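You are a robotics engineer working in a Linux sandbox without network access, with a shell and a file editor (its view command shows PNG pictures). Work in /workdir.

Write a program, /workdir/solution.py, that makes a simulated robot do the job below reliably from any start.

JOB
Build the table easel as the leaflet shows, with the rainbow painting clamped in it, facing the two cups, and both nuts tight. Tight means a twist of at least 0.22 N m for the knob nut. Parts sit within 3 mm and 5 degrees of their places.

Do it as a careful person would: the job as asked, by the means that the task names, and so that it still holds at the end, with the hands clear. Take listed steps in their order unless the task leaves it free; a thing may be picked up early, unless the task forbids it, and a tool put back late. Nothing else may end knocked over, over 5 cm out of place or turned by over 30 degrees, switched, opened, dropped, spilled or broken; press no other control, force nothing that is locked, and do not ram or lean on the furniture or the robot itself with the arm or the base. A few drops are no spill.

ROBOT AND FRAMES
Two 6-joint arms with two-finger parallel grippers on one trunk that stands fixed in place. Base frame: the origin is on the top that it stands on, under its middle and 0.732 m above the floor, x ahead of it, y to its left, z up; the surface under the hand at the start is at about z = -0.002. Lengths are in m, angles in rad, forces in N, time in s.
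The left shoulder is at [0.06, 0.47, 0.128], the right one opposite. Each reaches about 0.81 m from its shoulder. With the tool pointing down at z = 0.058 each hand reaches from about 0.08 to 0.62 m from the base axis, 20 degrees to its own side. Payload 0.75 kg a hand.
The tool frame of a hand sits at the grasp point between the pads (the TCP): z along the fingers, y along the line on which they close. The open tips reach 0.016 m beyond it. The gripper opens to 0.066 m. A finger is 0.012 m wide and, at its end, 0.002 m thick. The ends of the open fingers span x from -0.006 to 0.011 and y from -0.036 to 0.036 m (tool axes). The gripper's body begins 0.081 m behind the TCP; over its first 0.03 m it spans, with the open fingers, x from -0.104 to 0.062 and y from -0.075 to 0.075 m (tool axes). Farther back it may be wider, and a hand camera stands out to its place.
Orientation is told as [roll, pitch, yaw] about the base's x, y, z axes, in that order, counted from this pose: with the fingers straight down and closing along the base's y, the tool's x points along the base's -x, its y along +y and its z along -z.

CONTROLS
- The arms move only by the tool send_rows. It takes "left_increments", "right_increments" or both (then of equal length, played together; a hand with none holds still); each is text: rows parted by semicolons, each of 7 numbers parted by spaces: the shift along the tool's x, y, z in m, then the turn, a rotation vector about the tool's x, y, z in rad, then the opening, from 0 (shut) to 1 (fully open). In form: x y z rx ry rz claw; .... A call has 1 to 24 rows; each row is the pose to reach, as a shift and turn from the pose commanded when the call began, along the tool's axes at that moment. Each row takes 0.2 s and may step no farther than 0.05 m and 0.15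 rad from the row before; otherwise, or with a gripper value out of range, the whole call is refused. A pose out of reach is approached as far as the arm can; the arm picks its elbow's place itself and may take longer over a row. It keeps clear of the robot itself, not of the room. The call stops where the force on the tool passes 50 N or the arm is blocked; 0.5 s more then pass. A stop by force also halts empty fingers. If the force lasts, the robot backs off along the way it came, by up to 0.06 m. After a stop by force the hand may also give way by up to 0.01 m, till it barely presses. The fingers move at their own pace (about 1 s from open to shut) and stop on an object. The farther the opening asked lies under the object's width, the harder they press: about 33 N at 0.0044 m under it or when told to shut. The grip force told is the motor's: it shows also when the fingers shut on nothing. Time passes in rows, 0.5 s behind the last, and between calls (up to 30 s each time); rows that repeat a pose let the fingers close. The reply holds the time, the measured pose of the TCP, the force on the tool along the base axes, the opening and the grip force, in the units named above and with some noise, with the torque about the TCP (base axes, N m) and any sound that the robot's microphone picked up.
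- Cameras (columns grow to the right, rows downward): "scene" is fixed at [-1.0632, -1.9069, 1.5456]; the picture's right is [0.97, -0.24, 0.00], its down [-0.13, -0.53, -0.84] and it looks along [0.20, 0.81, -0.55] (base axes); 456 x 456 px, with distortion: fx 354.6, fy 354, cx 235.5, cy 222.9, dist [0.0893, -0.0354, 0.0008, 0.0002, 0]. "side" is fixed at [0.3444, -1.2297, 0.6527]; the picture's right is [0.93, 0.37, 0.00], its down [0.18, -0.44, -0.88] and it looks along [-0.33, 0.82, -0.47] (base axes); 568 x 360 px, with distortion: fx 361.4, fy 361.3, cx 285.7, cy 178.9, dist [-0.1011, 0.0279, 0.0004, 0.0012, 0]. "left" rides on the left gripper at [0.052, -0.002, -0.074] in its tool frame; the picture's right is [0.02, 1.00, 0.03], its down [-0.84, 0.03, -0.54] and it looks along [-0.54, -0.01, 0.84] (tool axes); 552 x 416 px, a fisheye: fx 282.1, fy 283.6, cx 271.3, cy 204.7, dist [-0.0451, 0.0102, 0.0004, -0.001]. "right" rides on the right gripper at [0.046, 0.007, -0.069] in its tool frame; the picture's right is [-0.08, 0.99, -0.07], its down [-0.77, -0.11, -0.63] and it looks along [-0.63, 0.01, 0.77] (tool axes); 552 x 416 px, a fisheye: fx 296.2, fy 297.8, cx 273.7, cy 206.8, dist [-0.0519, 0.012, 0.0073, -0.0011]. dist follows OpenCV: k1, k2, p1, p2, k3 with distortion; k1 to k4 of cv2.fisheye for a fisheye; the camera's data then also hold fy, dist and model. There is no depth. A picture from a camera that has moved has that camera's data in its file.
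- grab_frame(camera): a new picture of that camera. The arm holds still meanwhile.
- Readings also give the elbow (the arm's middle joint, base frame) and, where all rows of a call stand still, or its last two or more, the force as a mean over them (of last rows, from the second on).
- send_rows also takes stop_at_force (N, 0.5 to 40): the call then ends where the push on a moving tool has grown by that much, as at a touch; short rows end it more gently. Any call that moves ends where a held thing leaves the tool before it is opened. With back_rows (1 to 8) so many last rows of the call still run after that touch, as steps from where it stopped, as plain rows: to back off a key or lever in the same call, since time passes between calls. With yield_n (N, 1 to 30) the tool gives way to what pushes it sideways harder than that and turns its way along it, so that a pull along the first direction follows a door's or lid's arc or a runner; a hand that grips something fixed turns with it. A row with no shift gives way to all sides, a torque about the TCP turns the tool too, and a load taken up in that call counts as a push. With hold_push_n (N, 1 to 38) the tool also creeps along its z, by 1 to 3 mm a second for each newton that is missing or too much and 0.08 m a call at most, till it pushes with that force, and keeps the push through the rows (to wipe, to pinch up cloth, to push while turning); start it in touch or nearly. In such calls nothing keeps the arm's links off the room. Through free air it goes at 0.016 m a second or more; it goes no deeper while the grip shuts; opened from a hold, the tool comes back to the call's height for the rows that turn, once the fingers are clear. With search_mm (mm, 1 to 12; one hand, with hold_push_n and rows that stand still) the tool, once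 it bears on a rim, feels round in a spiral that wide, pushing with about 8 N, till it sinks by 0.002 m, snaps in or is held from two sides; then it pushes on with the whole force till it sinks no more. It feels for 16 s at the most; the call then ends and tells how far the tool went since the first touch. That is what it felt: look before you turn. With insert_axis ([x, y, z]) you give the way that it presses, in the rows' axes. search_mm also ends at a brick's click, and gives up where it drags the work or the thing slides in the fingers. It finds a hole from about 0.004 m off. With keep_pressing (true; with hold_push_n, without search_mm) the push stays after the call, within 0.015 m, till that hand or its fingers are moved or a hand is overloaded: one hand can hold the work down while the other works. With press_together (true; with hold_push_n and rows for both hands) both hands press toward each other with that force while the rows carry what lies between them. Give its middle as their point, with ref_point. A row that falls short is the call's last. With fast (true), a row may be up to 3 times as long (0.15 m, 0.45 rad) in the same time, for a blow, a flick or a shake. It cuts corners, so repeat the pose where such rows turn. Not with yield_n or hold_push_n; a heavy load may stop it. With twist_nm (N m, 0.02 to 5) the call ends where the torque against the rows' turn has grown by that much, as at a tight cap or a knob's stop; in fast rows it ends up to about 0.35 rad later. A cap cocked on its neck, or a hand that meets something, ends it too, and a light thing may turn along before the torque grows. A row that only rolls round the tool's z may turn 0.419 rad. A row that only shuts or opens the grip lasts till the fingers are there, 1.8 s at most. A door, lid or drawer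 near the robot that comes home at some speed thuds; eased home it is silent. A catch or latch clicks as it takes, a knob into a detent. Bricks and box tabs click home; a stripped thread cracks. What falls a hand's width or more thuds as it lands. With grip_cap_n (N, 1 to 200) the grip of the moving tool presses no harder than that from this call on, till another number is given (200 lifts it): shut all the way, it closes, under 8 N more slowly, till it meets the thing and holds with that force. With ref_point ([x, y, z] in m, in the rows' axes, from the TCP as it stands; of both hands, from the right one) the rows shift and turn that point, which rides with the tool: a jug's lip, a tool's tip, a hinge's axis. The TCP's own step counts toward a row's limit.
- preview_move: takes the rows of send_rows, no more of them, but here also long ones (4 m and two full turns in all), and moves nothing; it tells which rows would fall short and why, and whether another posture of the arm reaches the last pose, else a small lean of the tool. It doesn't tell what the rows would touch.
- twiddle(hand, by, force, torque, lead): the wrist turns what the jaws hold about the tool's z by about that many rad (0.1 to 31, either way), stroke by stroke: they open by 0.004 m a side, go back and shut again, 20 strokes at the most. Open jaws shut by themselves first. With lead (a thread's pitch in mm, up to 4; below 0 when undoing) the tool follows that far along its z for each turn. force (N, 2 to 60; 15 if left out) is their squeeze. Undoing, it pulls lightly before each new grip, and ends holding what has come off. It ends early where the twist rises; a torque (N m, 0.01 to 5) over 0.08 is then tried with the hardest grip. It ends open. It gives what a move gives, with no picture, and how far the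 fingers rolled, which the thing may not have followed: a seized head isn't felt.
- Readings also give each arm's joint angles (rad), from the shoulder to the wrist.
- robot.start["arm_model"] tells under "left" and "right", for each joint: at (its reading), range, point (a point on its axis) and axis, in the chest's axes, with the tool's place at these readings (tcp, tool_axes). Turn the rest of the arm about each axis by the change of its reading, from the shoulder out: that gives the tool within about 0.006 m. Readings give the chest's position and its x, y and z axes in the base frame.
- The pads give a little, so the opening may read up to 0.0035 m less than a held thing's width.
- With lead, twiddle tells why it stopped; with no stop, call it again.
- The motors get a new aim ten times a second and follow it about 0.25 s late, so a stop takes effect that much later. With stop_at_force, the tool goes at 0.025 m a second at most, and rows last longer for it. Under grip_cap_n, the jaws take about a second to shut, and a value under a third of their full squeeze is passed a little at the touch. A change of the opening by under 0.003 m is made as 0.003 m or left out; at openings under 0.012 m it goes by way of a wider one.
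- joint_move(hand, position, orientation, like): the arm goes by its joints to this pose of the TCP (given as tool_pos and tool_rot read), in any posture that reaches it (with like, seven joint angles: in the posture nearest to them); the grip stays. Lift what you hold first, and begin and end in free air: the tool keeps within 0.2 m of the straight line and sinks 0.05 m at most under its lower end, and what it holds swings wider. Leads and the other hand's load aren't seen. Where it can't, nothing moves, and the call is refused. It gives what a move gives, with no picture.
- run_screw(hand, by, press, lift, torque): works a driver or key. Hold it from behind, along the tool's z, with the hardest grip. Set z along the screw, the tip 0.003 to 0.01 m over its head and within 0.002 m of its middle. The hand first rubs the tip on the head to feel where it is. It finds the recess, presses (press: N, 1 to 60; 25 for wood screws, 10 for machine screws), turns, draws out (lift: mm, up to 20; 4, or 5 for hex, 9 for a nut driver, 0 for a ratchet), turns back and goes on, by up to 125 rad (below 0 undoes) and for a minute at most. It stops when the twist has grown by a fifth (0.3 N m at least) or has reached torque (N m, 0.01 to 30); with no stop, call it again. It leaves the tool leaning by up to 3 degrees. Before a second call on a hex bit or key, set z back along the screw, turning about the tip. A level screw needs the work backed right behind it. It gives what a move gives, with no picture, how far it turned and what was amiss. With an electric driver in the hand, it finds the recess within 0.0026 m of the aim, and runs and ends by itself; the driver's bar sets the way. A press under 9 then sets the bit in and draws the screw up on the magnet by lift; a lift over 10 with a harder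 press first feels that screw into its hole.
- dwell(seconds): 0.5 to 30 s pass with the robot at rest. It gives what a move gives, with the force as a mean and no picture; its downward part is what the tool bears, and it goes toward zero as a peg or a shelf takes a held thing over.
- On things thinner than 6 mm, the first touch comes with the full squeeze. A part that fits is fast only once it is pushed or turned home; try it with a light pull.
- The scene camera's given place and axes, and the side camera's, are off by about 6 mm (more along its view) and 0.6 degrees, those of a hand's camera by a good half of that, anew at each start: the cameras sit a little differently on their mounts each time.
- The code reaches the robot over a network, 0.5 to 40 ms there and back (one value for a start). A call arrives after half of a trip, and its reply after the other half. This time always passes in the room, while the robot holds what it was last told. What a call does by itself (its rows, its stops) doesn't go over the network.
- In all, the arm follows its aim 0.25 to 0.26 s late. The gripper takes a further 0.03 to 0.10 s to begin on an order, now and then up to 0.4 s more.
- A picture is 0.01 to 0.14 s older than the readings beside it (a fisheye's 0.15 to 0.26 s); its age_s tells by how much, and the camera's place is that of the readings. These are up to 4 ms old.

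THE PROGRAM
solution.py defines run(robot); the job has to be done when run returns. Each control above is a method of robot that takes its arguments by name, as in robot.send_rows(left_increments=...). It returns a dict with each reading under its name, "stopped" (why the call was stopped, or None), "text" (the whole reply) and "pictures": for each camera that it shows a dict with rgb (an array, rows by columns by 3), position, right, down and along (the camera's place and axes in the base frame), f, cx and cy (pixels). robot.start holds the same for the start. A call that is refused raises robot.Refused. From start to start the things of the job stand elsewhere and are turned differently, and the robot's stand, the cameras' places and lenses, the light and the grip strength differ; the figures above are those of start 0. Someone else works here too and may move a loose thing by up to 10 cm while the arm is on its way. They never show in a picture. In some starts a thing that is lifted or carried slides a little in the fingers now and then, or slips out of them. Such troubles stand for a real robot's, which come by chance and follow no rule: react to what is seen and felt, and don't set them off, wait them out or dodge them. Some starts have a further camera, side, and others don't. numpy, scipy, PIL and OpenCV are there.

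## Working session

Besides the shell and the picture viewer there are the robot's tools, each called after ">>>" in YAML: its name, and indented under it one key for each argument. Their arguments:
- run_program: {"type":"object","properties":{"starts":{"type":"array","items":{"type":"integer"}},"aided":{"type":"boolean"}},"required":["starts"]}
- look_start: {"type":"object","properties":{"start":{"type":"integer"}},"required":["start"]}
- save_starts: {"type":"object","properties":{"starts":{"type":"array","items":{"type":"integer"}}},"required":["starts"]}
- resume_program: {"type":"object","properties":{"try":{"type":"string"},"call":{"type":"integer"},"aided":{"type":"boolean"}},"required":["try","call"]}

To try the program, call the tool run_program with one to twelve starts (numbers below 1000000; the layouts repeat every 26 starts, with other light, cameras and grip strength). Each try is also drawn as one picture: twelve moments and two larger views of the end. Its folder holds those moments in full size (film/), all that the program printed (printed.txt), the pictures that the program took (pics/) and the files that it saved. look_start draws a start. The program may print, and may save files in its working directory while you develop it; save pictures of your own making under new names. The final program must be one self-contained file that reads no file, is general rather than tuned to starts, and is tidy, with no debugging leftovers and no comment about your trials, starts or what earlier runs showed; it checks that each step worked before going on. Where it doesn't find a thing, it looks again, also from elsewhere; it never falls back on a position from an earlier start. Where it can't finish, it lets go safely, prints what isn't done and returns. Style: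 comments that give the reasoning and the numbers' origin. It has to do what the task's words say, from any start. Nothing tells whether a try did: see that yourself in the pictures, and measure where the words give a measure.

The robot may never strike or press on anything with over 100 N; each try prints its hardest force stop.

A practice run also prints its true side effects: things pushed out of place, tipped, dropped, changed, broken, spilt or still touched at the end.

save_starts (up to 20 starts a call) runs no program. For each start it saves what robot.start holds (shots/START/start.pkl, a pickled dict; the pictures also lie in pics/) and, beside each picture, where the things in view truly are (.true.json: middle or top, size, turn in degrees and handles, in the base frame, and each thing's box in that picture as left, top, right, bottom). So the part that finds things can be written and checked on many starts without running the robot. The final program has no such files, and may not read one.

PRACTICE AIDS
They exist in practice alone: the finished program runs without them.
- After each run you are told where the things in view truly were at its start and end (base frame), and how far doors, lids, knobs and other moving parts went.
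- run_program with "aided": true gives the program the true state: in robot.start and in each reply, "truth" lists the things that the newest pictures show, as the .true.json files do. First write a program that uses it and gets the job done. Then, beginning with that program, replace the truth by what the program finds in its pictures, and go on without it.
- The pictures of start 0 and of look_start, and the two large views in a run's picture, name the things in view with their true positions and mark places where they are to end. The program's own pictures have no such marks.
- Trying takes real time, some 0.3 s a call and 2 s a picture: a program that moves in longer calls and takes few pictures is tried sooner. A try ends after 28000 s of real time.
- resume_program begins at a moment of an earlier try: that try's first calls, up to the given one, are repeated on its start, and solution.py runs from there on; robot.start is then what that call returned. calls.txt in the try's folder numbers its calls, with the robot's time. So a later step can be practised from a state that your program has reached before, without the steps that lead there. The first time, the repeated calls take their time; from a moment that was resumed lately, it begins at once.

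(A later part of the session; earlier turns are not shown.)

```bash
cd /workdir && cat src/m_job*
```

```text
# ----------------------------------------------------------------------------
# The job
# ----------------------------------------------------------------------------

FOOTPRINT = Shape([box(100, (-112, 70), (0, BEAM_TOP))], step=12 * MM)
# Where the beam should stand for both hands to reach every seat (m ahead of the robot), going by the
# grasp planner: with the cups toward the robot, and with the cups away from it.
STANDS = ((-90 * DEG, 0.22, 0.29), (90 * DEG, 0.19, 0.26))
STROKE = 5.4       # rad: the range of the hand's roll, less a margin


def place_of(T):
    return np.r_[T[:2, 3], heading(T[:3, 0])]


class Job(Fitter):

    def __init__(self, robot):
        super().__init__(robot)
        self.steps = leaflet_steps(self.base)
        self.seats = [seat for seats in self.steps.values() for seat in seats]
        self.plan = [("find the parts", self.survey), ("bring the base within reach", self.place_base),
                     ("stand the painting up", self.raise_painting)]
        for name in self.steps:
            self.plan.append((f"fit the {name}" + "s" * (name in PAIRS), partial(self.complete, name)))
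        self.plan += [("check the finished easel", self.last_check), ("clear the hands", self.stand_clear)]

    def misplacement(self, places):
        """0 for the best place (x, y, yaw) of the base, 1 at the edge of those that will do."""
        x, y, yaw = np.moveaxis(places, -1, 0)
        off = np.min([np.linalg.norm([(2 * x - near - far) / (far - near), y / 0.05, wrap(yaw - facing) / (20 * DEG)], axis=0)
                      for facing, near, far in STANDS], 0)
        # A hand has to point straight down from 35 mm over its nut, which with a large kit takes all its reach.
        kin, post = self.arms[0].kin, POSTS[1] * MM * self.belief.size
        rise = self.steps["nut"][0].ideal[2, 3] + 35 * MM + kin.hand - apply(self.belief.stand.T, kin.shoulder)[2]
        out = np.hypot(x + post * abs(np.cos(yaw)) - kin.shoulder[0], abs(y) - post * abs(np.sin(yaw)) + kin.shoulder[1])
        return np.maximum(off, 1.4 + (np.hypot(out, rise) - kin.upper - kin.fore) / (20 * MM))

    def base_route(self):
        """Poses through which to slide the base to a good place, past the boards and as few parts as can be."""
        chart, size = self.ground.chart, self.belief.size
        points = np.dstack([chart.grid, np.zeros(chart.grid.shape[:2])])
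        loose = [part for part in self.parts[1:] if part.known and not part.seat]
        layers = [self.ground.gaps(self.ground.clutter, self.belief.fixed)]
        layers += [part.body.distance(points + part.body.middle * Z) for part in loose]
        rim = FOOTPRINT.points[FOOTPRINT.points[:, 2] == 0] @ [size, size * 1j, 0]
        now = place_of(self.base.T)

        def along(routes):
            corners = np.concatenate([np.tile(now, (len(routes), 1, 1)), routes.reshape(-1, 3, 3)], 1)
            return np.concatenate([np.linspace(corners[:, i], corners[:, i + 1], 7, axis=1) for i in range(3)], 1)

        def cost(routes):
            places = along(routes)
            swept = (places[..., :2] @ [1, 1j])[..., None] + rim * np.exp(1j * places[..., 2:])
            cells = np.stack([swept.real, swept.imag], -1)
            gaps = np.array([chart.read(layer, cells).min(2) for layer in layers])
            lack = np.maximum(np.minimum(gaps[:, :, :1] - 2 * MM, 12 * MM) - gaps, 0).max(2)
            length = abs(np.diff(swept, axis=1)).max(2).sum(1)
            off = self.misplacement(places[:, -1])
            return lack[0] / MM + (lack[1:] > 0).sum(0) + 2 * off ** 2 + off ** 6 + 3 * length, lack

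        facing, near, far = self.random.choice(STANDS, 3000).T
        ends = np.c_[self.random.uniform(near, far), 0 * near, now[2] + wrap(facing - now[2])]
        ends += self.random.normal(0, [0.005, 0.03, 0.2], ends.shape)
        shares = np.sort(np.c_[self.random.uniform(size=(len(ends), 3, 2)), np.ones((len(ends), 3, 1))]).transpose(0, 2, 1)
        routes = (now + shares * (ends - now)[:, None]).reshape(-1, 9)
        route = seek(lambda routes: cost(routes)[0], routes, [0.04, 0.04, 0.2] * 2 + [0.015, 0.015, 0.1], self.random)
        LOG("route", now, route, cost(route[None])[0], cost(route[None])[1].ravel() * 1e3)
        return ([shift(x, y) @ turn(yaw * Z) for x, y, yaw in along(route[None])[0]],
                [part for part, lack in zip(loose, cost(route[None])[1][1:, 0]) if lack > 0])

    def place_base(self):
        """The tops of the uprights are within both hands' reach only with the base near the robot and square to it."""
        for _ in range(12):
            if self.base.missed:
                self.inspect(self.base)
            off = self.misplacement(place_of(self.base.T))
            if off < 1.1:
                return
            route, in_the_way = self.base_route()
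            if off < min(self.misplacement(place_of(route[-1])) + 0.25, 1.6):
                return      # the boards leave no better place
            if in_the_way:
                self.inspect(in_the_way[0])
                handling = self.handling(in_the_way[0])
                spot, costs = handling.stopover(self.random, handling.on_table(handling.part.T) + handling.holding,
                                                keep_out=[Body(FOOTPRINT, T, 1.3 * self.belief.size) for T in route[::2]])
                self.set_down(self.pick_up(handling, costs), spot)
            else:
                self.slide_base(route)
        raise Trouble("the base can't be brought within reach")

    def slide_base(self, route):
        """Slide the base by a side rail, as far along the route as one grasp allows."""
        handling = self.handling(self.base)
        costs = np.maximum.accumulate(handling.at(route, [0 * Z]) + handling.slant(route) + handling.holding)
        last = max(np.isfinite(costs.min((1, 2))).sum() - 1, 1)
        arm, grasp = handling.best(costs[last])
        self.take(self.base, arm, grasp)
        hold = inv(route[0]) @ arm.T
        arm.follow(arm.postures(np.array(route[:last + 1]) @ hold)[0], 0.25)
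        self.base.kind.rests[0].put(self.base, route[last], 6, 4)
        self.let_go(arm)
        self.inspect(self.base)

    def raise_painting(self):
        """If the painting has toppled, both hands have to get at it, and later the uprights would be in their way."""
        painting = next(part for part in self.parts if part.name == "painting")
        for attempt in range(1, 7):
            if painting.needs_both_hands or painting.tumbled or not painting.known:
                self.search(painting)
            if not painting.needs_both_hands:
                return
            handling = self.handling(painting)
            spot, costs = handling.stopover(self.random, handling.on_table(painting.T) + handling.holding)
            if np.isfinite(costs.min()):
                self.set_down(self.pick_up(handling, costs), spot)
            else:
                (self.rearrange if attempt % 6 else self.drag)(painting)
        raise Trouble("the painting doesn't stand up")

    def look_at(self, seat, eyes):
        """Measure a fitted part: at home if it is to be seen there, else along the way in. Tells whether it was seen."""
        part, last = seat.part, max(seat.offset()[0], 0)
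        points = Body(part.shape, seat.before(last / 2), self.belief.size).world(part.shape.sparse)
        end_on = [points.mean(0) - seat.way] * 3      # from there it wouldn't show how far in the part is
        front = -self.base.T[:3, 1] * (part.name == "painting")      # only from there both its sides show
        picture = self.view(points, 0.09 + part.shape.radius + last / 2, elevation=(3, 65), unlike=eyes[-2:] + end_on, side=front)
        if not picture:
            raise Trouble(f"no hand finds a place to look at the {part.name} from")
        eyes.append(picture.eye)
        self.review(picture, but=[part])
        before, best = self.belief.save(), (0.5, None)
        for back in [seat.thread, last, *np.linspace(0, seat.depth, 3 + int(seat.depth / (12 * MM)))]:
            seat.expect(back)
            quality = self.track(picture, part) or 0
            if quality > best[0]:
                best = quality + 0.08, self.belief.save()
            self.belief.restore(before)
            if quality > 0.65:
                break
        self.belief.restore(best[1] or before)
        LOG("look_at", part.name, round(best[0] - 0.08, 2), np.array(seat.offset()) * [1e3, 1e3, 1 / DEG], TRUE(seat))
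        return best[1] is not None

    def check(self, seat):
        """Make sure that a part sits within the 3 mm and 5 degrees allowed, less what the measurement may err."""
        part, eyes, sightings = seat.part, [], 0
        for look in range(5 if part.name == "painting" else 4):
            if self.look_at(seat, eyes):
                sightings += 1
                short, across, turned = seat.offset()
                aside = abs((inv(seat.T) @ part.T)[0, 3]) * (short < 3 * MM)
                if {"peg": short, "painting": 0.8 * aside}.get(part.name, 0) > (1 + 0.4 * look) * MM:
                    self.press(seat)
                elif short < seat.thread + 2.4 * MM and across < 2.6 * MM and turned < 4.5 * DEG or part.name == "peg":
                    seat.checked = True
                    return
            if look == 1:
                self.inspect(self.base)
                self.unsettle()
        later = [other for other in self.seats[self.seats.index(seat):] if other.part and other.kind is not seat.kind]
        if later or seat.strokes:
            raise Trouble(f"the {part.name} is built in, but isn't in its place")
        if sightings > 1:
            return self.refit(seat)
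        part.fall()
        part.seat = seat.part = None
        raise Trouble(f"the {part.name} isn't in its place")

    def refit(self, seat):
        """Take a part that sits askew or short of home, draw it out and put it in again."""
        part, handling = seat.part, self.handling(seat.part)
        arm, grasp = handling.best(handling.at([part.T], [0 * Z])[0] + handling.in_seat(seat)[0] + handling.holding)
        self.take(part, arm, grasp)
        arm.glide(seat.before(0) @ inv(part.value), -seat.way, seat.depth + 10 * MM, 8 * MM, push=8 * MM)
        if seat.offset()[0] < seat.depth:
            raise Trouble(f"the {part.name} doesn't come out")
        part.seat = seat.part = None
        self.unsettle()
        self.insert(arm, seat)

    def hold_base(self, arm):
        handling = self.handling(self.base)
        handling.holding[self.arms.index(arm.other)] = np.inf
        self.pinch(self.base, *handling.best(handling.at([self.base.T], [0 * Z])[0] + handling.holding))
        self.unsettle()

    def tighten(self, seat):
        """Turn a nut by some strokes. The first six run it down, in a grip too light to harm the thread.

        Then the other hand holds the base, or the easel would turn along, and they go on in twos, firmly.
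        """
        def tool(up):
            # At this height the tips hold the nut all the way down and still clear the head rail by 5 mm.
            T = pose(TOOL_DOWN, seat.before(14 * MM + up)[:3, 3])
            return T @ turn((-STROKE / 2 - arm.postures(T)[0][5]) * Z)

        arm, firmly = min(self.arms, key=lambda arm: norm(seat.T[:3, 3] - arm.kin.shoulder)), seat.strokes >= 6
        if seat.strokes > 24:
            raise Trouble("the nut doesn't get tight")
        (self.hold_base if firmly else self.park)(arm.other)
        arm.grip(56 * MM)
        self.go(arm, arm.postures(tool(STANDOFF))[0])
        for _ in range(2 if firmly else 6 - seat.strokes):
            self.review(arm.picture())
            arm.release = arm.opening
            arm.settle(tool(0), -Z, [PAD], 1 * MM)
            seat.strokes += 1
            if firmly:
                over = self.pull_tight(arm)
                seat.thread, seat.checked = seat.thread * (not over), not over
            else:
                arm.shut(6)
                over = arm.roll(STROKE, twist_nm=0.15)["stopped"]
                seat.strokes = 6 if over else seat.strokes
            LOG("stroke", seat.strokes, round(arm.q[5], 2), round(arm.width * 1e3, 1), gap(seat.T, arm.T)[:3] * 1e3, TRUE(seat))
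            arm.wish = arm.posture
            arm.grip(arm.release)
            arm.straight(moved(arm.T, 15 * MM * Z))
            arm.release = None
            seat.expect(max(seat.thread - seat.strokes * STROKE / (2 * math.pi) * PITCH * MM, 0))
            self.unsettle()
            arm.regain_aim()
            if not seat.thread:
                break
            arm.follow([arm.postures(tool(STANDOFF))[0]], 1.1)
            if over:
                break
        if firmly:
            self.let_go(arm.other)

    def pull_tight(self, arm):
        """One firm stroke, step by step. Tells whether the nut got tight in it.

        The hand's roll tells the twist, less what the joint's own friction shows when it turns empty.
        """
        def twist(angle):
            return arm.roll(angle)[arm.side + "_torque"][2]

        friction, twists = np.mean([twist(0.05) for _ in range(4)]), np.zeros(1)
        arm.shut()
        # Once the nut is down the twist grows by 0.6 N m a rad. It is read to 0.025: three times over 0.3 is no chance.
        while arm.wish[5] < STROKE / 2 - 0.1 and arm.width > 22 * MM:
            twists = np.append(twists, twist(0.3 if twists[-1] < 0.1 else 0.07) - friction)
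            LOG("  pull", round(friction, 2), twists[-1:], round(arm.width * 1e3, 1), level=2)
            if sum(twists[-5:] > 0.3) > 2 or twists[-1] > 0.45:
                return True
        return False

    def complete(self, name):
        """Do one step of the leaflet, or what is left of it."""
        seats = self.steps[name]
        for _ in range(40):
            unchecked = [seat for seat in self.seats if seat.part and not seat.checked]
            empty = [seat for seat in self.seats[:self.seats.index(seats[-1]) + 1] if not seat.part]
            slack = [seat for seat in seats if seat.thread]
            if self.base.missed:
                self.inspect(self.base)
            elif unchecked:
                self.check(unchecked[-1])
            elif empty or slack:
                MARK(name)
                if empty:
                    self.insert(*self.fetch([seat for seat in empty if seat.kind is empty[0].kind]))
                else:
                    self.tighten(slack[0])
                # The pegs sit loosely, and walk outward whenever the frame is handled.
                for seat in self.steps["peg"]:
                    seat.checked &= name in ("peg", "cup")
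            else:
                return
        raise Trouble(f"the {name} doesn't stay in its place")

    def last_check(self):
        for seat in self.steps["peg"]:
            self.press(seat)
        for seat in self.seats:
            seat.checked = False
        self.complete("cup")

    def stand_clear(self):
        for arm in self.arms:
            self.park(arm)

    def free_hands(self):
        """After a setback: leave a part that has gone in where it is, and set any other one down."""
        for arm in self.arms:
            part = arm.load
            if part is self.base:
                part.kind.rests[0].put(part, shift(*part.T[:2, 3]) @ turn(heading(part.T[:3, 0]) * Z), 6, 4)
            elif part and part.seat:
                self.leave(arm)
            elif part:
                arm.shut()
                self.put_aside(arm)
            if arm.release is not None:
                self.let_go(arm)

    def work(self):
        """Go through the plan. A step that fails is taken up again where it stands, eight times at the most."""
        while self.plan and self.setbacks < 8:
            name, step = self.plan[0]
            try:
                self.free_hands()
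                MARK(name)
                step()
                self.plan, self.setbacks = self.plan[1:], 0
            except Trouble as trouble:
                print(f"Setback ({name}): {trouble}.")
                LOG("TROUBLE", trouble)
                self.setbacks += 1
                self.base.missed = True      # it may have been moved, and everything else goes by it


def run(robot):
    job = Job(robot)
    job.work()
    undone = [name for name, _ in job.plan[:-1]]
    if job.plan:
        job.plan, job.setbacks = job.plan[-1:], 0
        job.work()
    print("Not done: " + ", ".join(undone) + "." if undone else "The easel is built and both nuts are tight.")
```

```bash
cd /workdir && cat src/l_hand*
```

```text
# ----------------------------------------------------------------------------
# Taking, setting down and fitting parts
# ----------------------------------------------------------------------------

IN_HAND = ((0.7, 0.7), (5, 8), (8, 30))      # mm and degrees by which a held part may have slid
SWING = 7 * DEG      # near things, the hand turns no farther than this without a new plan
HANG = 7 * MM      # how far over the table the painting hangs when it is stood up
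Push = namedtuple("Push", "cost arm hold point face balls radii")


def touches(point, headings, leans, rolls):
    """Poses of the tool with the shut tips at a point, and the hand leaning by so many degrees toward each heading."""
    return np.array([pose(rot((a + math.pi / 2) * Z) @ rot(lean * DEG * X) @ TOOL_DOWN, point) @ roll @ shift(*-TIP)
                     for a in headings for lean in leans for roll in ring(rolls)])


class Fitter(Bench):
    setbacks = 0       # how often the step in hand has failed

    def handling(self, part, *custom):
        """After a setback the costs are shaken up, so that the same thing isn't tried again and again."""
        handling = Handling(part, self.arms, self.ground, *custom)
        handling.holding += self.random.uniform(0, 0.5 * min(self.setbacks, 4), handling.holding.shape)
        return handling

    def reach(self, arm, part, hold, opening, out, beyond=0.0, push=4 * MM):
        """Bring the tool to a pose on a part, looking twice more on the way in. Tells how far short it stopped."""
        if arm.other.release is None:
            self.park(arm.other)
        arm.grip(opening)
        self.go(arm, arm.postures(moved(part.T @ hold, STANDOFF * out))[0])
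        for _ in range(2):
            picture = arm.picture()
            self.review(picture, but=[part])
            quality = self.track(picture, part, AT_REST[:1 if part.seat else 2])
            if quality is not None and quality < 0.4 and not part.seat:
                raise Trouble(f"the {part.name} is no longer where it was")
            start = moved(part.T @ hold, STANDOFF * out)
            if max(arm.miss(start, [PAD], out)) > 2 * MM:
                arm.settle(start, -out, [PAD], 1 * MM)
        arm.release = opening
        return STANDOFF - arm.glide(start, -out, STANDOFF + beyond, 8 * MM, push)

    def pinch(self, part, arm, grasp):
        size = self.belief.size
        hold = part.kind.grasps(size)[grasp]
        LOG("take", arm.side, part.name, part.kind.pads[grasp][:3, 3] * 1e3, hold[:3, 2], hold[:3, 0])
        short = self.reach(arm, part, hold, part.kind.openings(size)[grasp], withdrawal(part.T @ hold),
                           push=(8 if part is self.base else 4) * MM)
        if short > 2 * MM:
            arm.wish = arm.posture      # a finger has come down on a board
        if short < 7 * MM:      # the tips still reach the point to be held
            arm.shut()
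        LOG("gone", gap(part.T @ hold, arm.T) * 1e3, "width", round(arm.width * 1e3, 1))
        # The pads give by up to 3.5 mm.
        if not -4.5 * MM < arm.width - part.kind.widths[grasp] * size < 1 * MM:
            raise Trouble(f"the fingers didn't close on the {part.name}")

    def take(self, part, arm, grasp):
        """Pinch a part and count it as the hand's load. Closing centres it between the pads and squares it to them."""
        self.pinch(part, arm, grasp)
        pad = scaled(part.kind.pads[grasp], self.belief.size)
        actual = pad @ small(gap(np.eye(4), inv(part.T @ pad) @ arm.T @ shift(*PAD)) * [1, 0, 1, 0, 1, 0])
        part.put(arm.T @ shift(*PAD) @ inv(actual), spread((1.5, 0.3, 1.5), (1.5, 2, 1), actual), arm)
        arm.load = part

    def pick_up(self, handling, costs):
        """Lift a part off the table by the cheapest grasp. Tells the arm."""
        arm, grasp = handling.best(costs)
        try:
            self.take(handling.part, arm, grasp)
        except Trouble:
            handling.part.tumbled = True      # it may lie otherwise than it seemed
            raise
        arm.straight(moved(arm.T, 1.5 * STANDOFF * Z))
        self.check_hold(arm)
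        arm.load.tries = 0
        return arm

    def check_hold(self, arm, picture=None):
        """See how the load sits in the fingers. Only the hand's own camera sees it well enough to follow a long slide."""
        picture = picture or arm.picture()
        self.review(picture, but=[arm.load])
        if picture.arm is arm:
            self.track(picture, arm.load, IN_HAND)
        elif (self.track(picture, arm.load, IN_HAND[:2]) or 0) < 0.5:
            self.check_hold(arm)

    def let_go(self, arm):
        """Open the hand and draw it back."""
        opening, arm.load, arm.release = arm.release, None, None
        arm.wish = arm.posture      # take the push off first, or the hand would spring forward
        arm.grip(opening)
        arm.straight(moved(arm.T, STANDOFF * withdrawal(arm.T)), 0.2)

    def set_down(self, arm, T):
        part = arm.load
        self.go(arm, arm.postures(moved(T, 1.5 * STANDOFF * Z) @ inv(part.value))[0])
        self.check_hold(arm)
        start = moved(T, 10 * MM * Z) @ inv(part.value)
        if norm(gap(arm.T, start)[3:]) > SWING:
            raise Trouble(f"the {part.name} has turned in the fingers")
        arm.settle(start, -Z, [PAD], 2 * MM)
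        arm.glide(start, -Z, 11 * MM, 4 * MM, push=3 * MM)
        Rest(part.shape, T[2, :3]).put(part, T, 3, 3)
        self.let_go(arm)

    def put_aside(self, arm):
        """Set down what the hand holds, however it holds it."""
        self.park(arm.other)
        handling = self.handling(arm.load, arm.load.kind.alike @ inv(arm.load.value), arm.release)
        handling.holding[:] = [[0 if hand is arm else np.inf] for hand in self.arms]
        spot, costs = handling.stopover(self.random)
        self.set_down(handling.best(costs)[0], spot)

    def ways_out(self, part):
        """Slides that give a part more room and easier reach (0.35 m from a shoulder), best first: the ends of two legs."""
        def outside(cells):
            return (sides[:, :2] @ cells.T + sides[:, 2:]).max(0)

        body, ground, slides = part.body, self.ground, Chart([], (-0.25,) * 2, (0.25,) * 2, 5 * MM)
        sides = ConvexHull(body.world(part.shape.corners)[:, :2]).equations
        spared = ground.gaps(ground.clutter + 15 * MM, self.belief.fixed) - 15 * MM      # rather nudge the kit than the leaflet
        away = outside(ground.chart.grid.reshape(-1, 2)).reshape(spared.shape)
        spared[away < 10 * MM] = 1      # its own shadow shows as clutter
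        taken = ground.chart.grid[(ground.gaps(spared, self.belief.bodies(but=[part])) <= 0) & (away < 0.3)]
        gaps = np.array([[outside(taken - by).min(initial=0.03) for by in row] for row in slides.grid])
        bend, end = self.random.normal(0, 0.05, (50000, 2)), self.random.uniform(-0.22, 0.22, (50000, 2))
        gaps = slides.read(gaps, np.r_[np.linspace(0, bend, 15), np.linspace(bend, end, 25)])
        # How far something reaches into the part's track, 1 being its middle. Up to 0.6, it is only nudged aside.
        into = gaps / outside(body.middle[None, :2])
        nudge, shove = [np.maximum(into.max(0) - np.maximum(into[0], least), 0) for least in (-0.1, 0.6)]
        out = cdist(body.middle[:2] + end, [arm.kin.shoulder[:2] for arm in self.arms])
        out = out.max(1) if part.needs_both_hands else out.min(1)
        length = np.hypot(*bend.T) + np.hypot(*(end - bend).T)
        order = np.argsort(0.15 * nudge + shove - 2 * gaps[-1] + abs(out - 0.35) + 0.3 * length + (np.hypot(*end.T) < 40 * MM))
        while len(order):
            yield np.c_[[bend[order[0]], end[order[0]]], [0, 0]]
            order = order[np.hypot(*(end[order] - end[order[0]]).T) > 25 * MM]

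    def drag(self, part):
        """Slide a part that no hand can take where it lies, under the shut fingertips."""
        body, ways = part.body, list(self.ways_out(part))[:40]
        level = Rest(part.shape, np.sign(part.T[2, 1]) * Y)
        flat = [level.at(body.middle[:2] + legs[1, :2], heading(part.T[:3, :3] @ level.R[0]), self.belief.size) for legs in ways]
        legs = next((legs for legs, T in zip(ways, flat) if not part.needs_both_hands or len(self.ways_to_raise(part, T)) > 20), ways[0])
        plumb = body.middle * [1, 1, 0] + np.outer(np.arange(0, 0.2, 0.5 * MM), Z)
        top = plumb[body.distance(plumb) < 0][-1]
        tools = inv(part.T) @ touches(top + 8 * MM * Z, np.arange(12) * math.pi / 6, (10, 28, 42, 52), 4)
        handling = self.handling(part, tools)
        costs = handling.at([moved(part.T, by) for by in (0 * Z, *legs)], [0 * Z]).max(0) + handling.slant([part.T])[0]
        arm, k = handling.best(costs + handling.holding)
        LOG("drag", arm.side, part.name, legs.ravel() * 1e3, (part.T @ tools[k])[:3, 2])
        self.reach(arm, part, tools[k], 0.0, Z, 14 * MM)
        part.put(moved(part.T, legs[-1]), spread(6, 10))
        part.tumbled = True
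        for T in [moved(arm.sent, by) for by in legs]:
            arm.straight(T, 0.2)
        self.let_go(arm)

    def ways_to_push(self, part, poses, face, point):
        """The cheapest ways to keep the shut tips on a point of a part's face while it goes through these poses."""
        T, askew = poses[0], np.array([-42, -28, -12, 12, 28, 42]) * DEG      # askew, only a corner of the tips touches
        path = np.array([apply(T, point + (7 * MM + STANDOFF) * face)] + [apply(stage, point + 7 * MM * face) for stage in poses[::2]])
        tools = touches(path[1], heading(T[:3, :3] @ face) + askew, (37, 41, 45, 49), 4)
        tools = np.array([shift(*by) @ tools for by in path - path[1]])
        first, last = self.handling(part, inv(T) @ tools[1]), self.handling(part, inv(poses[-1]) @ tools[-1])
        costs = first.at([moved(T, by) for by in path - path[1]], [0 * Z]).max(0) + first.holding + last.holding
        costs += np.repeat(askew ** 2, 16) + abs(tools[1, :, 2, 0])      # with their edge level, they touch where they are aimed
        costs += 2 * (self.ground.chart.read(self.ground.clutter, path[:2]) < 5 * MM).mean()
        costs[np.array([arm.kin.elbow_room(tools[0]) < 0 for arm in self.arms])] = np.inf
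        return [Push(costs[a, k], arm, first.grasps[k], point, face, *arm.balls(arm.postures(tools[:, k])[0], 0))
                for a, arm in enumerate(self.arms) for k in np.argsort(costs[a])[:12] if np.isfinite(costs[a, k])]

    def ways_to_raise(self, part, T):
        """The ways to tip a painting that lies at T onto an edge, best first: its poses, and the two hands' pushes."""
        half, up = PAINTING.high * self.belief.size, np.sign(T[2, 1]) * Y
        ways = []
        for end in (X, -X, Z, -Z) if T[2, :3] @ up > math.cos(8 * DEG) else ():
            pivot, side = shift(*-half * (end + up)), np.cross(end, up)
            poses = np.array([moved(T @ pivot @ turn(t * math.pi / 2 * side) @ inv(pivot), t * HANG * Z) for t in np.linspace(0, 1, 13)])
            swept = np.array([Body(PAINTING, stage, self.belief.size).world(PAINTING.sparse) for stage in poses[4:]])
            if min(body.distance(swept).min() for body in self.belief.bodies(but=[part])) < 4 * MM:
                continue
            sides = [self.ways_to_push(part, poses, face, half * (face + end) - 14 * MM * end) for face in (side, -side)]
            ways += [(poses, one, two) for one, two in itertools.product(*sides) if one.arm is not two.arm
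                     and min((cdist(a, b) - one.radii[:, None] - two.radii).min() for a, b in zip(one.balls, two.balls)) > 8 * MM]
        return sorted(ways, key=lambda way: way[1].cost + way[2].cost)

    def stand_up(self, part, poses, *pushes):
        """Stand a lying painting on an edge. It is wider than a hand opens, so both lift it between their shut tips.

        Held near one end, it swings down. As the squeeze fades it comes to hang plumb, and then slides to the table.
        """
        def squeeze(stages, forces):
            rows = {}
            for _, arm, _, point, face, *_ in pushes:
                path = [moved(arm.sent, apply(T, point + 2.5 * MM * face) - apply(arm.sent, TIP)) for T in stages]
                rows.update(arm.pressing(path, -np.outer(forces, part.T[:3, :3] @ face)))
            arm.call("send_rows", **rows)
            LOG("  tip", *[(gap(push.arm.sent, push.arm.T)[:3] * 1e3).round() for push in pushes], TR('paint'))

        poses = inv(part.T) @ poses
        for push in pushes:
            LOG("stand up", push.arm.side, push.face, (part.T @ push.hold)[:3, 2:].T.ravel())
            self.reach(push.arm, part, push.hold, 0.0, part.T[:3, :3] @ push.face, 4.5 * MM)
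        lying, *rising, hanging = part.T @ poses
        part.put(moved(hanging, -HANG * Z), spread(6, 6))
        part.tumbled = True
        squeeze([lying] * 4 + rising + [hanging], [1.5, 3] + [4] * (len(rising) + 3))      # N: some times its weight
        for _ in range(2):
            for arm in self.arms:      # make up for the arms' sag
                arm.trim = arm.trim + arm.postures(moved(arm.T, 0.8 * gap(arm.T, arm.sent)[2] * Z))[0] - arm.posture
            squeeze([hanging] * 2, [4] * 2)
        squeeze([hanging] * 24, np.linspace(4, -4, 24))
        for arm in self.arms:
            self.let_go(arm)

    def rearrange(self, part):
        """Do something about a part that no hand can take as it lies."""
        ways = self.ways_to_raise(part, part.T) if part.needs_both_hands else []
        if ways:
            self.stand_up(part, *ways[0])
        else:
            self.drag(part)

    def fetch(self, seats):
        """Take up the part, with the grasp, that suits one of these seats best. Tells the arm and the seat."""
        kind = seats[0].kind
        loose = [part for part in self.parts if part.kind is kind and not part.seat]
        if not any(part.known for part in loose):
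            self.search(loose[0])
        # Of two alike parts, the one farther in goes first, and to the seat that is farther from the other one.
        known = sorted((part for part in loose if part.known), key=lambda part: abs(part.T[1, 3]))
        part = known[self.setbacks // 2 % len(known)]
        seat = max(seats, key=lambda seat: sum(norm(gap(seat.T, other.T)[:3]) for other in known if other is not part))
        for _ in range(6):
            self.inspect(part)
            handling = self.handling(part)
            here = handling.on_table(part.T) + handling.holding
            finish = handling.in_seat(seat).min(0)
            spot, by_table = handling.stopover(self.random, here, finish)
            LOG("fetch", part.name, "direct", (here + finish).min(), "by table", by_table.min(), "here", here.min(), "finish", finish.min())
            part.tries += 1
            if part.tries % 5 == 0 and part.body.world(part.shape.corners)[:, 2].min() < 3 * MM:
                self.drag(part)      # something unseen is in the way there
            elif (here + finish).min() < by_table.min():
                return self.pick_up(handling, here + finish), seat
            elif np.isfinite(by_table.min()) or not np.isfinite(finish.min()):
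                self.set_down(self.pick_up(handling, by_table), spot)
            else:
                self.rearrange(part)
        raise Trouble(f"no grasp of the {part.name} suits its place")

    def doubt(self, part, seat):
        """How unsure it is, across the way in, where a held part's guides are against what they are to meet."""
        across, doubts = np.eye(3) - np.outer(seat.way, seat.way), []
        for point, host in zip(seat.guides(seat.before(seat.depth)), [host.part for host in seat.hosts] or [self.base]):
            A = across @ twists(shift(*-point))[:3] @ (part.jacobian() - host.jacobian())
            doubts.append(math.sqrt(np.trace(A @ self.belief.cov @ A.T)))
        return max(doubts)

    def watch(self, arm, seat, eyes):
        """Have the other hand look at the held part and its seat together: then the arms' errors drop out."""
        mouth = seat.guides(seat.before(seat.depth))
        points = (mouth[:, None] + 14 * MM * np.vstack([np.eye(3), -np.eye(3)])).reshape(-1, 3)
        picture = self.view(points, 0.11 + norm(mouth[-1] - mouth[0]) / 3, elevation=(5, 70), unlike=eyes[-2:]) or arm.picture()
        eyes.append(picture.eye)
        self.check_hold(arm, picture)

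    def carry(self, arm, seat):
        """Bring the held part before its seat, in that one of its alike poses which suits the arm best."""
        part, space = arm.load, Space(arm, self.ground, but=[arm.load], other_arm=False)
        stages = np.array([seat.before(back) for back in np.linspace(0, seat.depth + STANDOFF, 6)])
        postures, margin = arm.postures(stages[:, None] @ part.kind.alike @ inv(part.value))
        # The balls that stand for the hand are up to 2 mm stouter than it is.
        gaps = np.min([space.clearance(stage, arm.release, reaching_in=True) for stage in postures], 0) + 2 * MM
        costs = strain(margin.min(0) + 0.03) + np.where(gaps > 0, 2 * MM / (abs(gaps) + 0.2 * MM), np.inf)
        if not np.isfinite(costs.min()):
            raise Trouble(f"as it is held now, the {part.name} can't be put in")
        part.relabel(inv(part.kind.alike[costs.argmin()]))
        self.go(arm, postures[-1, costs.argmin()])

    def check_face(self, arm):
        """Some parts show only from the front which way up they are. So the other hand has a look from there."""
        part = arm.load
        picture = self.close_up(part, (-5, 20), side=-part.T[:3, 1]) or self.close_up(part, (20, 50), side=-part.T[:3, 1])
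        if not picture:
            raise Trouble(f"no hand finds a place to look at the {part.name}'s front from")
        quality = self.track(picture, part, IN_HAND) or 0
        part.turn_over()
        flipped = self.track(picture, part, IN_HAND) or 0
        LOG("face", part.name, round(quality, 2), round(flipped, 2), unit(part.body.local(picture.eye)))
        if flipped > quality + 0.05:
            raise Trouble(f"the {part.name} is upside down")
        part.turn_over()

    def insert(self, arm, seat):
        """Put the held part into its seat. Where it meets an edge on the way, back off and look again."""
        def tool(back, aside=0.0):
            return moved(seat.before(back), aside * self.base.T[:3, 1]) @ inv(part.value)

        self.carry(arm, seat)
        part, eyes, run_up = arm.load, [], 5 * MM
        if part.name in ("painting", "clamp bar"):
            self.check_face(arm)
        for _ in range(6):
            self.check_hold(arm)
            for look in range(5):
                guides = seat.guides(part.value)
                across, along = arm.miss(tool(seat.depth + run_up), guides, seat.way)
                LOG("insert miss", round(across * 1e3, 1), round(along * 1e3, 1), "doubt", round(self.doubt(part, seat) * 1e3, 2))
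                if self.base.missed:
                    self.inspect(self.base)
                    across = np.inf
                if across > 15 * MM or norm(gap(arm.T, tool(seat.depth))[3:]) > SWING:
                    self.park(arm.other)
                    self.carry(arm, seat)
                    guides = seat.guides(part.value)
                if across > 0.7 * MM or along > 3 * MM:
                    arm.settle(tool(seat.depth + run_up), seat.way, guides, (0.5 if look else 1.5) * MM)
                if look and across < 3 * MM and self.doubt(part, seat) < (0.4 + 0.15 * look) * MM:
                    break
                self.watch(arm, seat, eyes)
            for end, aside in seat.narrows * self.belief.size:
                gone = arm.glide(tool(seat.depth, aside), seat.way, end, 3 * MM, push=6 * MM)
                LOG("entered", round(gone * 1e3, 1), "of", round(end * 1e3, 1))
                if gone < end - 1 * MM:
                    break
            else:
                part.seat, seat.part, seat.checked = seat, part, False
                arm.glide(tool(0, aside / 2), seat.way, 1 * MM, 8 * MM)
                LOG("short", np.array(seat.offset()) * 1e3)
                return self.leave(arm)
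            LOG("blocked at", gap(seat.before(seat.depth), part.T) * 1e3, DEV['reply'][arm.side + '_contact_force'], arm.other.picture() and '')
            arm.straight(tool(seat.depth + run_up), 0.1)
            self.unsettle()
        raise Trouble(f"the {part.name} doesn't go in")

    def leave(self, arm):
        """Let go of a part that has gone in."""
        arm.load.seat.expect(max(arm.load.seat.offset()[0], 0))
        self.unsettle()
        self.let_go(arm)

    def press(self, seat):
        """With the shut fingertips, push a peg home, or the painting along its groove to the middle."""
        part, off = seat.part, (inv(seat.part.T) @ seat.T)[:3, 3]
        if part.name == "peg":
            way, point, far = Z, PEG.low * Z, off[2] + 2.5 * MM      # that much more as the upright yields
        else:
            way = np.sign(off[0]) * X
            point, far = PAINTING.low * way, abs(off[0])
        face = pose(frame(way, Y), point * self.belief.size - 3 * MM * way)
        tools = np.array([face @ turn(a * Z) @ turn(lean * DEG * X) @ roll @ shift(*-TIP)
                          for a in np.arange(16) * math.pi / 8 for lean in (20, 35, 50) for roll in ring(2)])
        handling, way = self.handling(part, tools), part.T[:3, :3] @ way
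        arm, k = handling.best(handling.at([part.T], [-STANDOFF * way])[0] + handling.holding)
        LOG("press", part.name, arm.side, tools[k][:3, 2], round(far * 1e3, 1))
        self.reach(arm, part, tools[k], 0.0, -way, 3 * MM + far, push=7 * MM)
        arm.straight(moved(arm.T, -6 * MM * way), 0.1)
        self.let_go(arm)
        seat.expect(0)
        self.unsettle()
```

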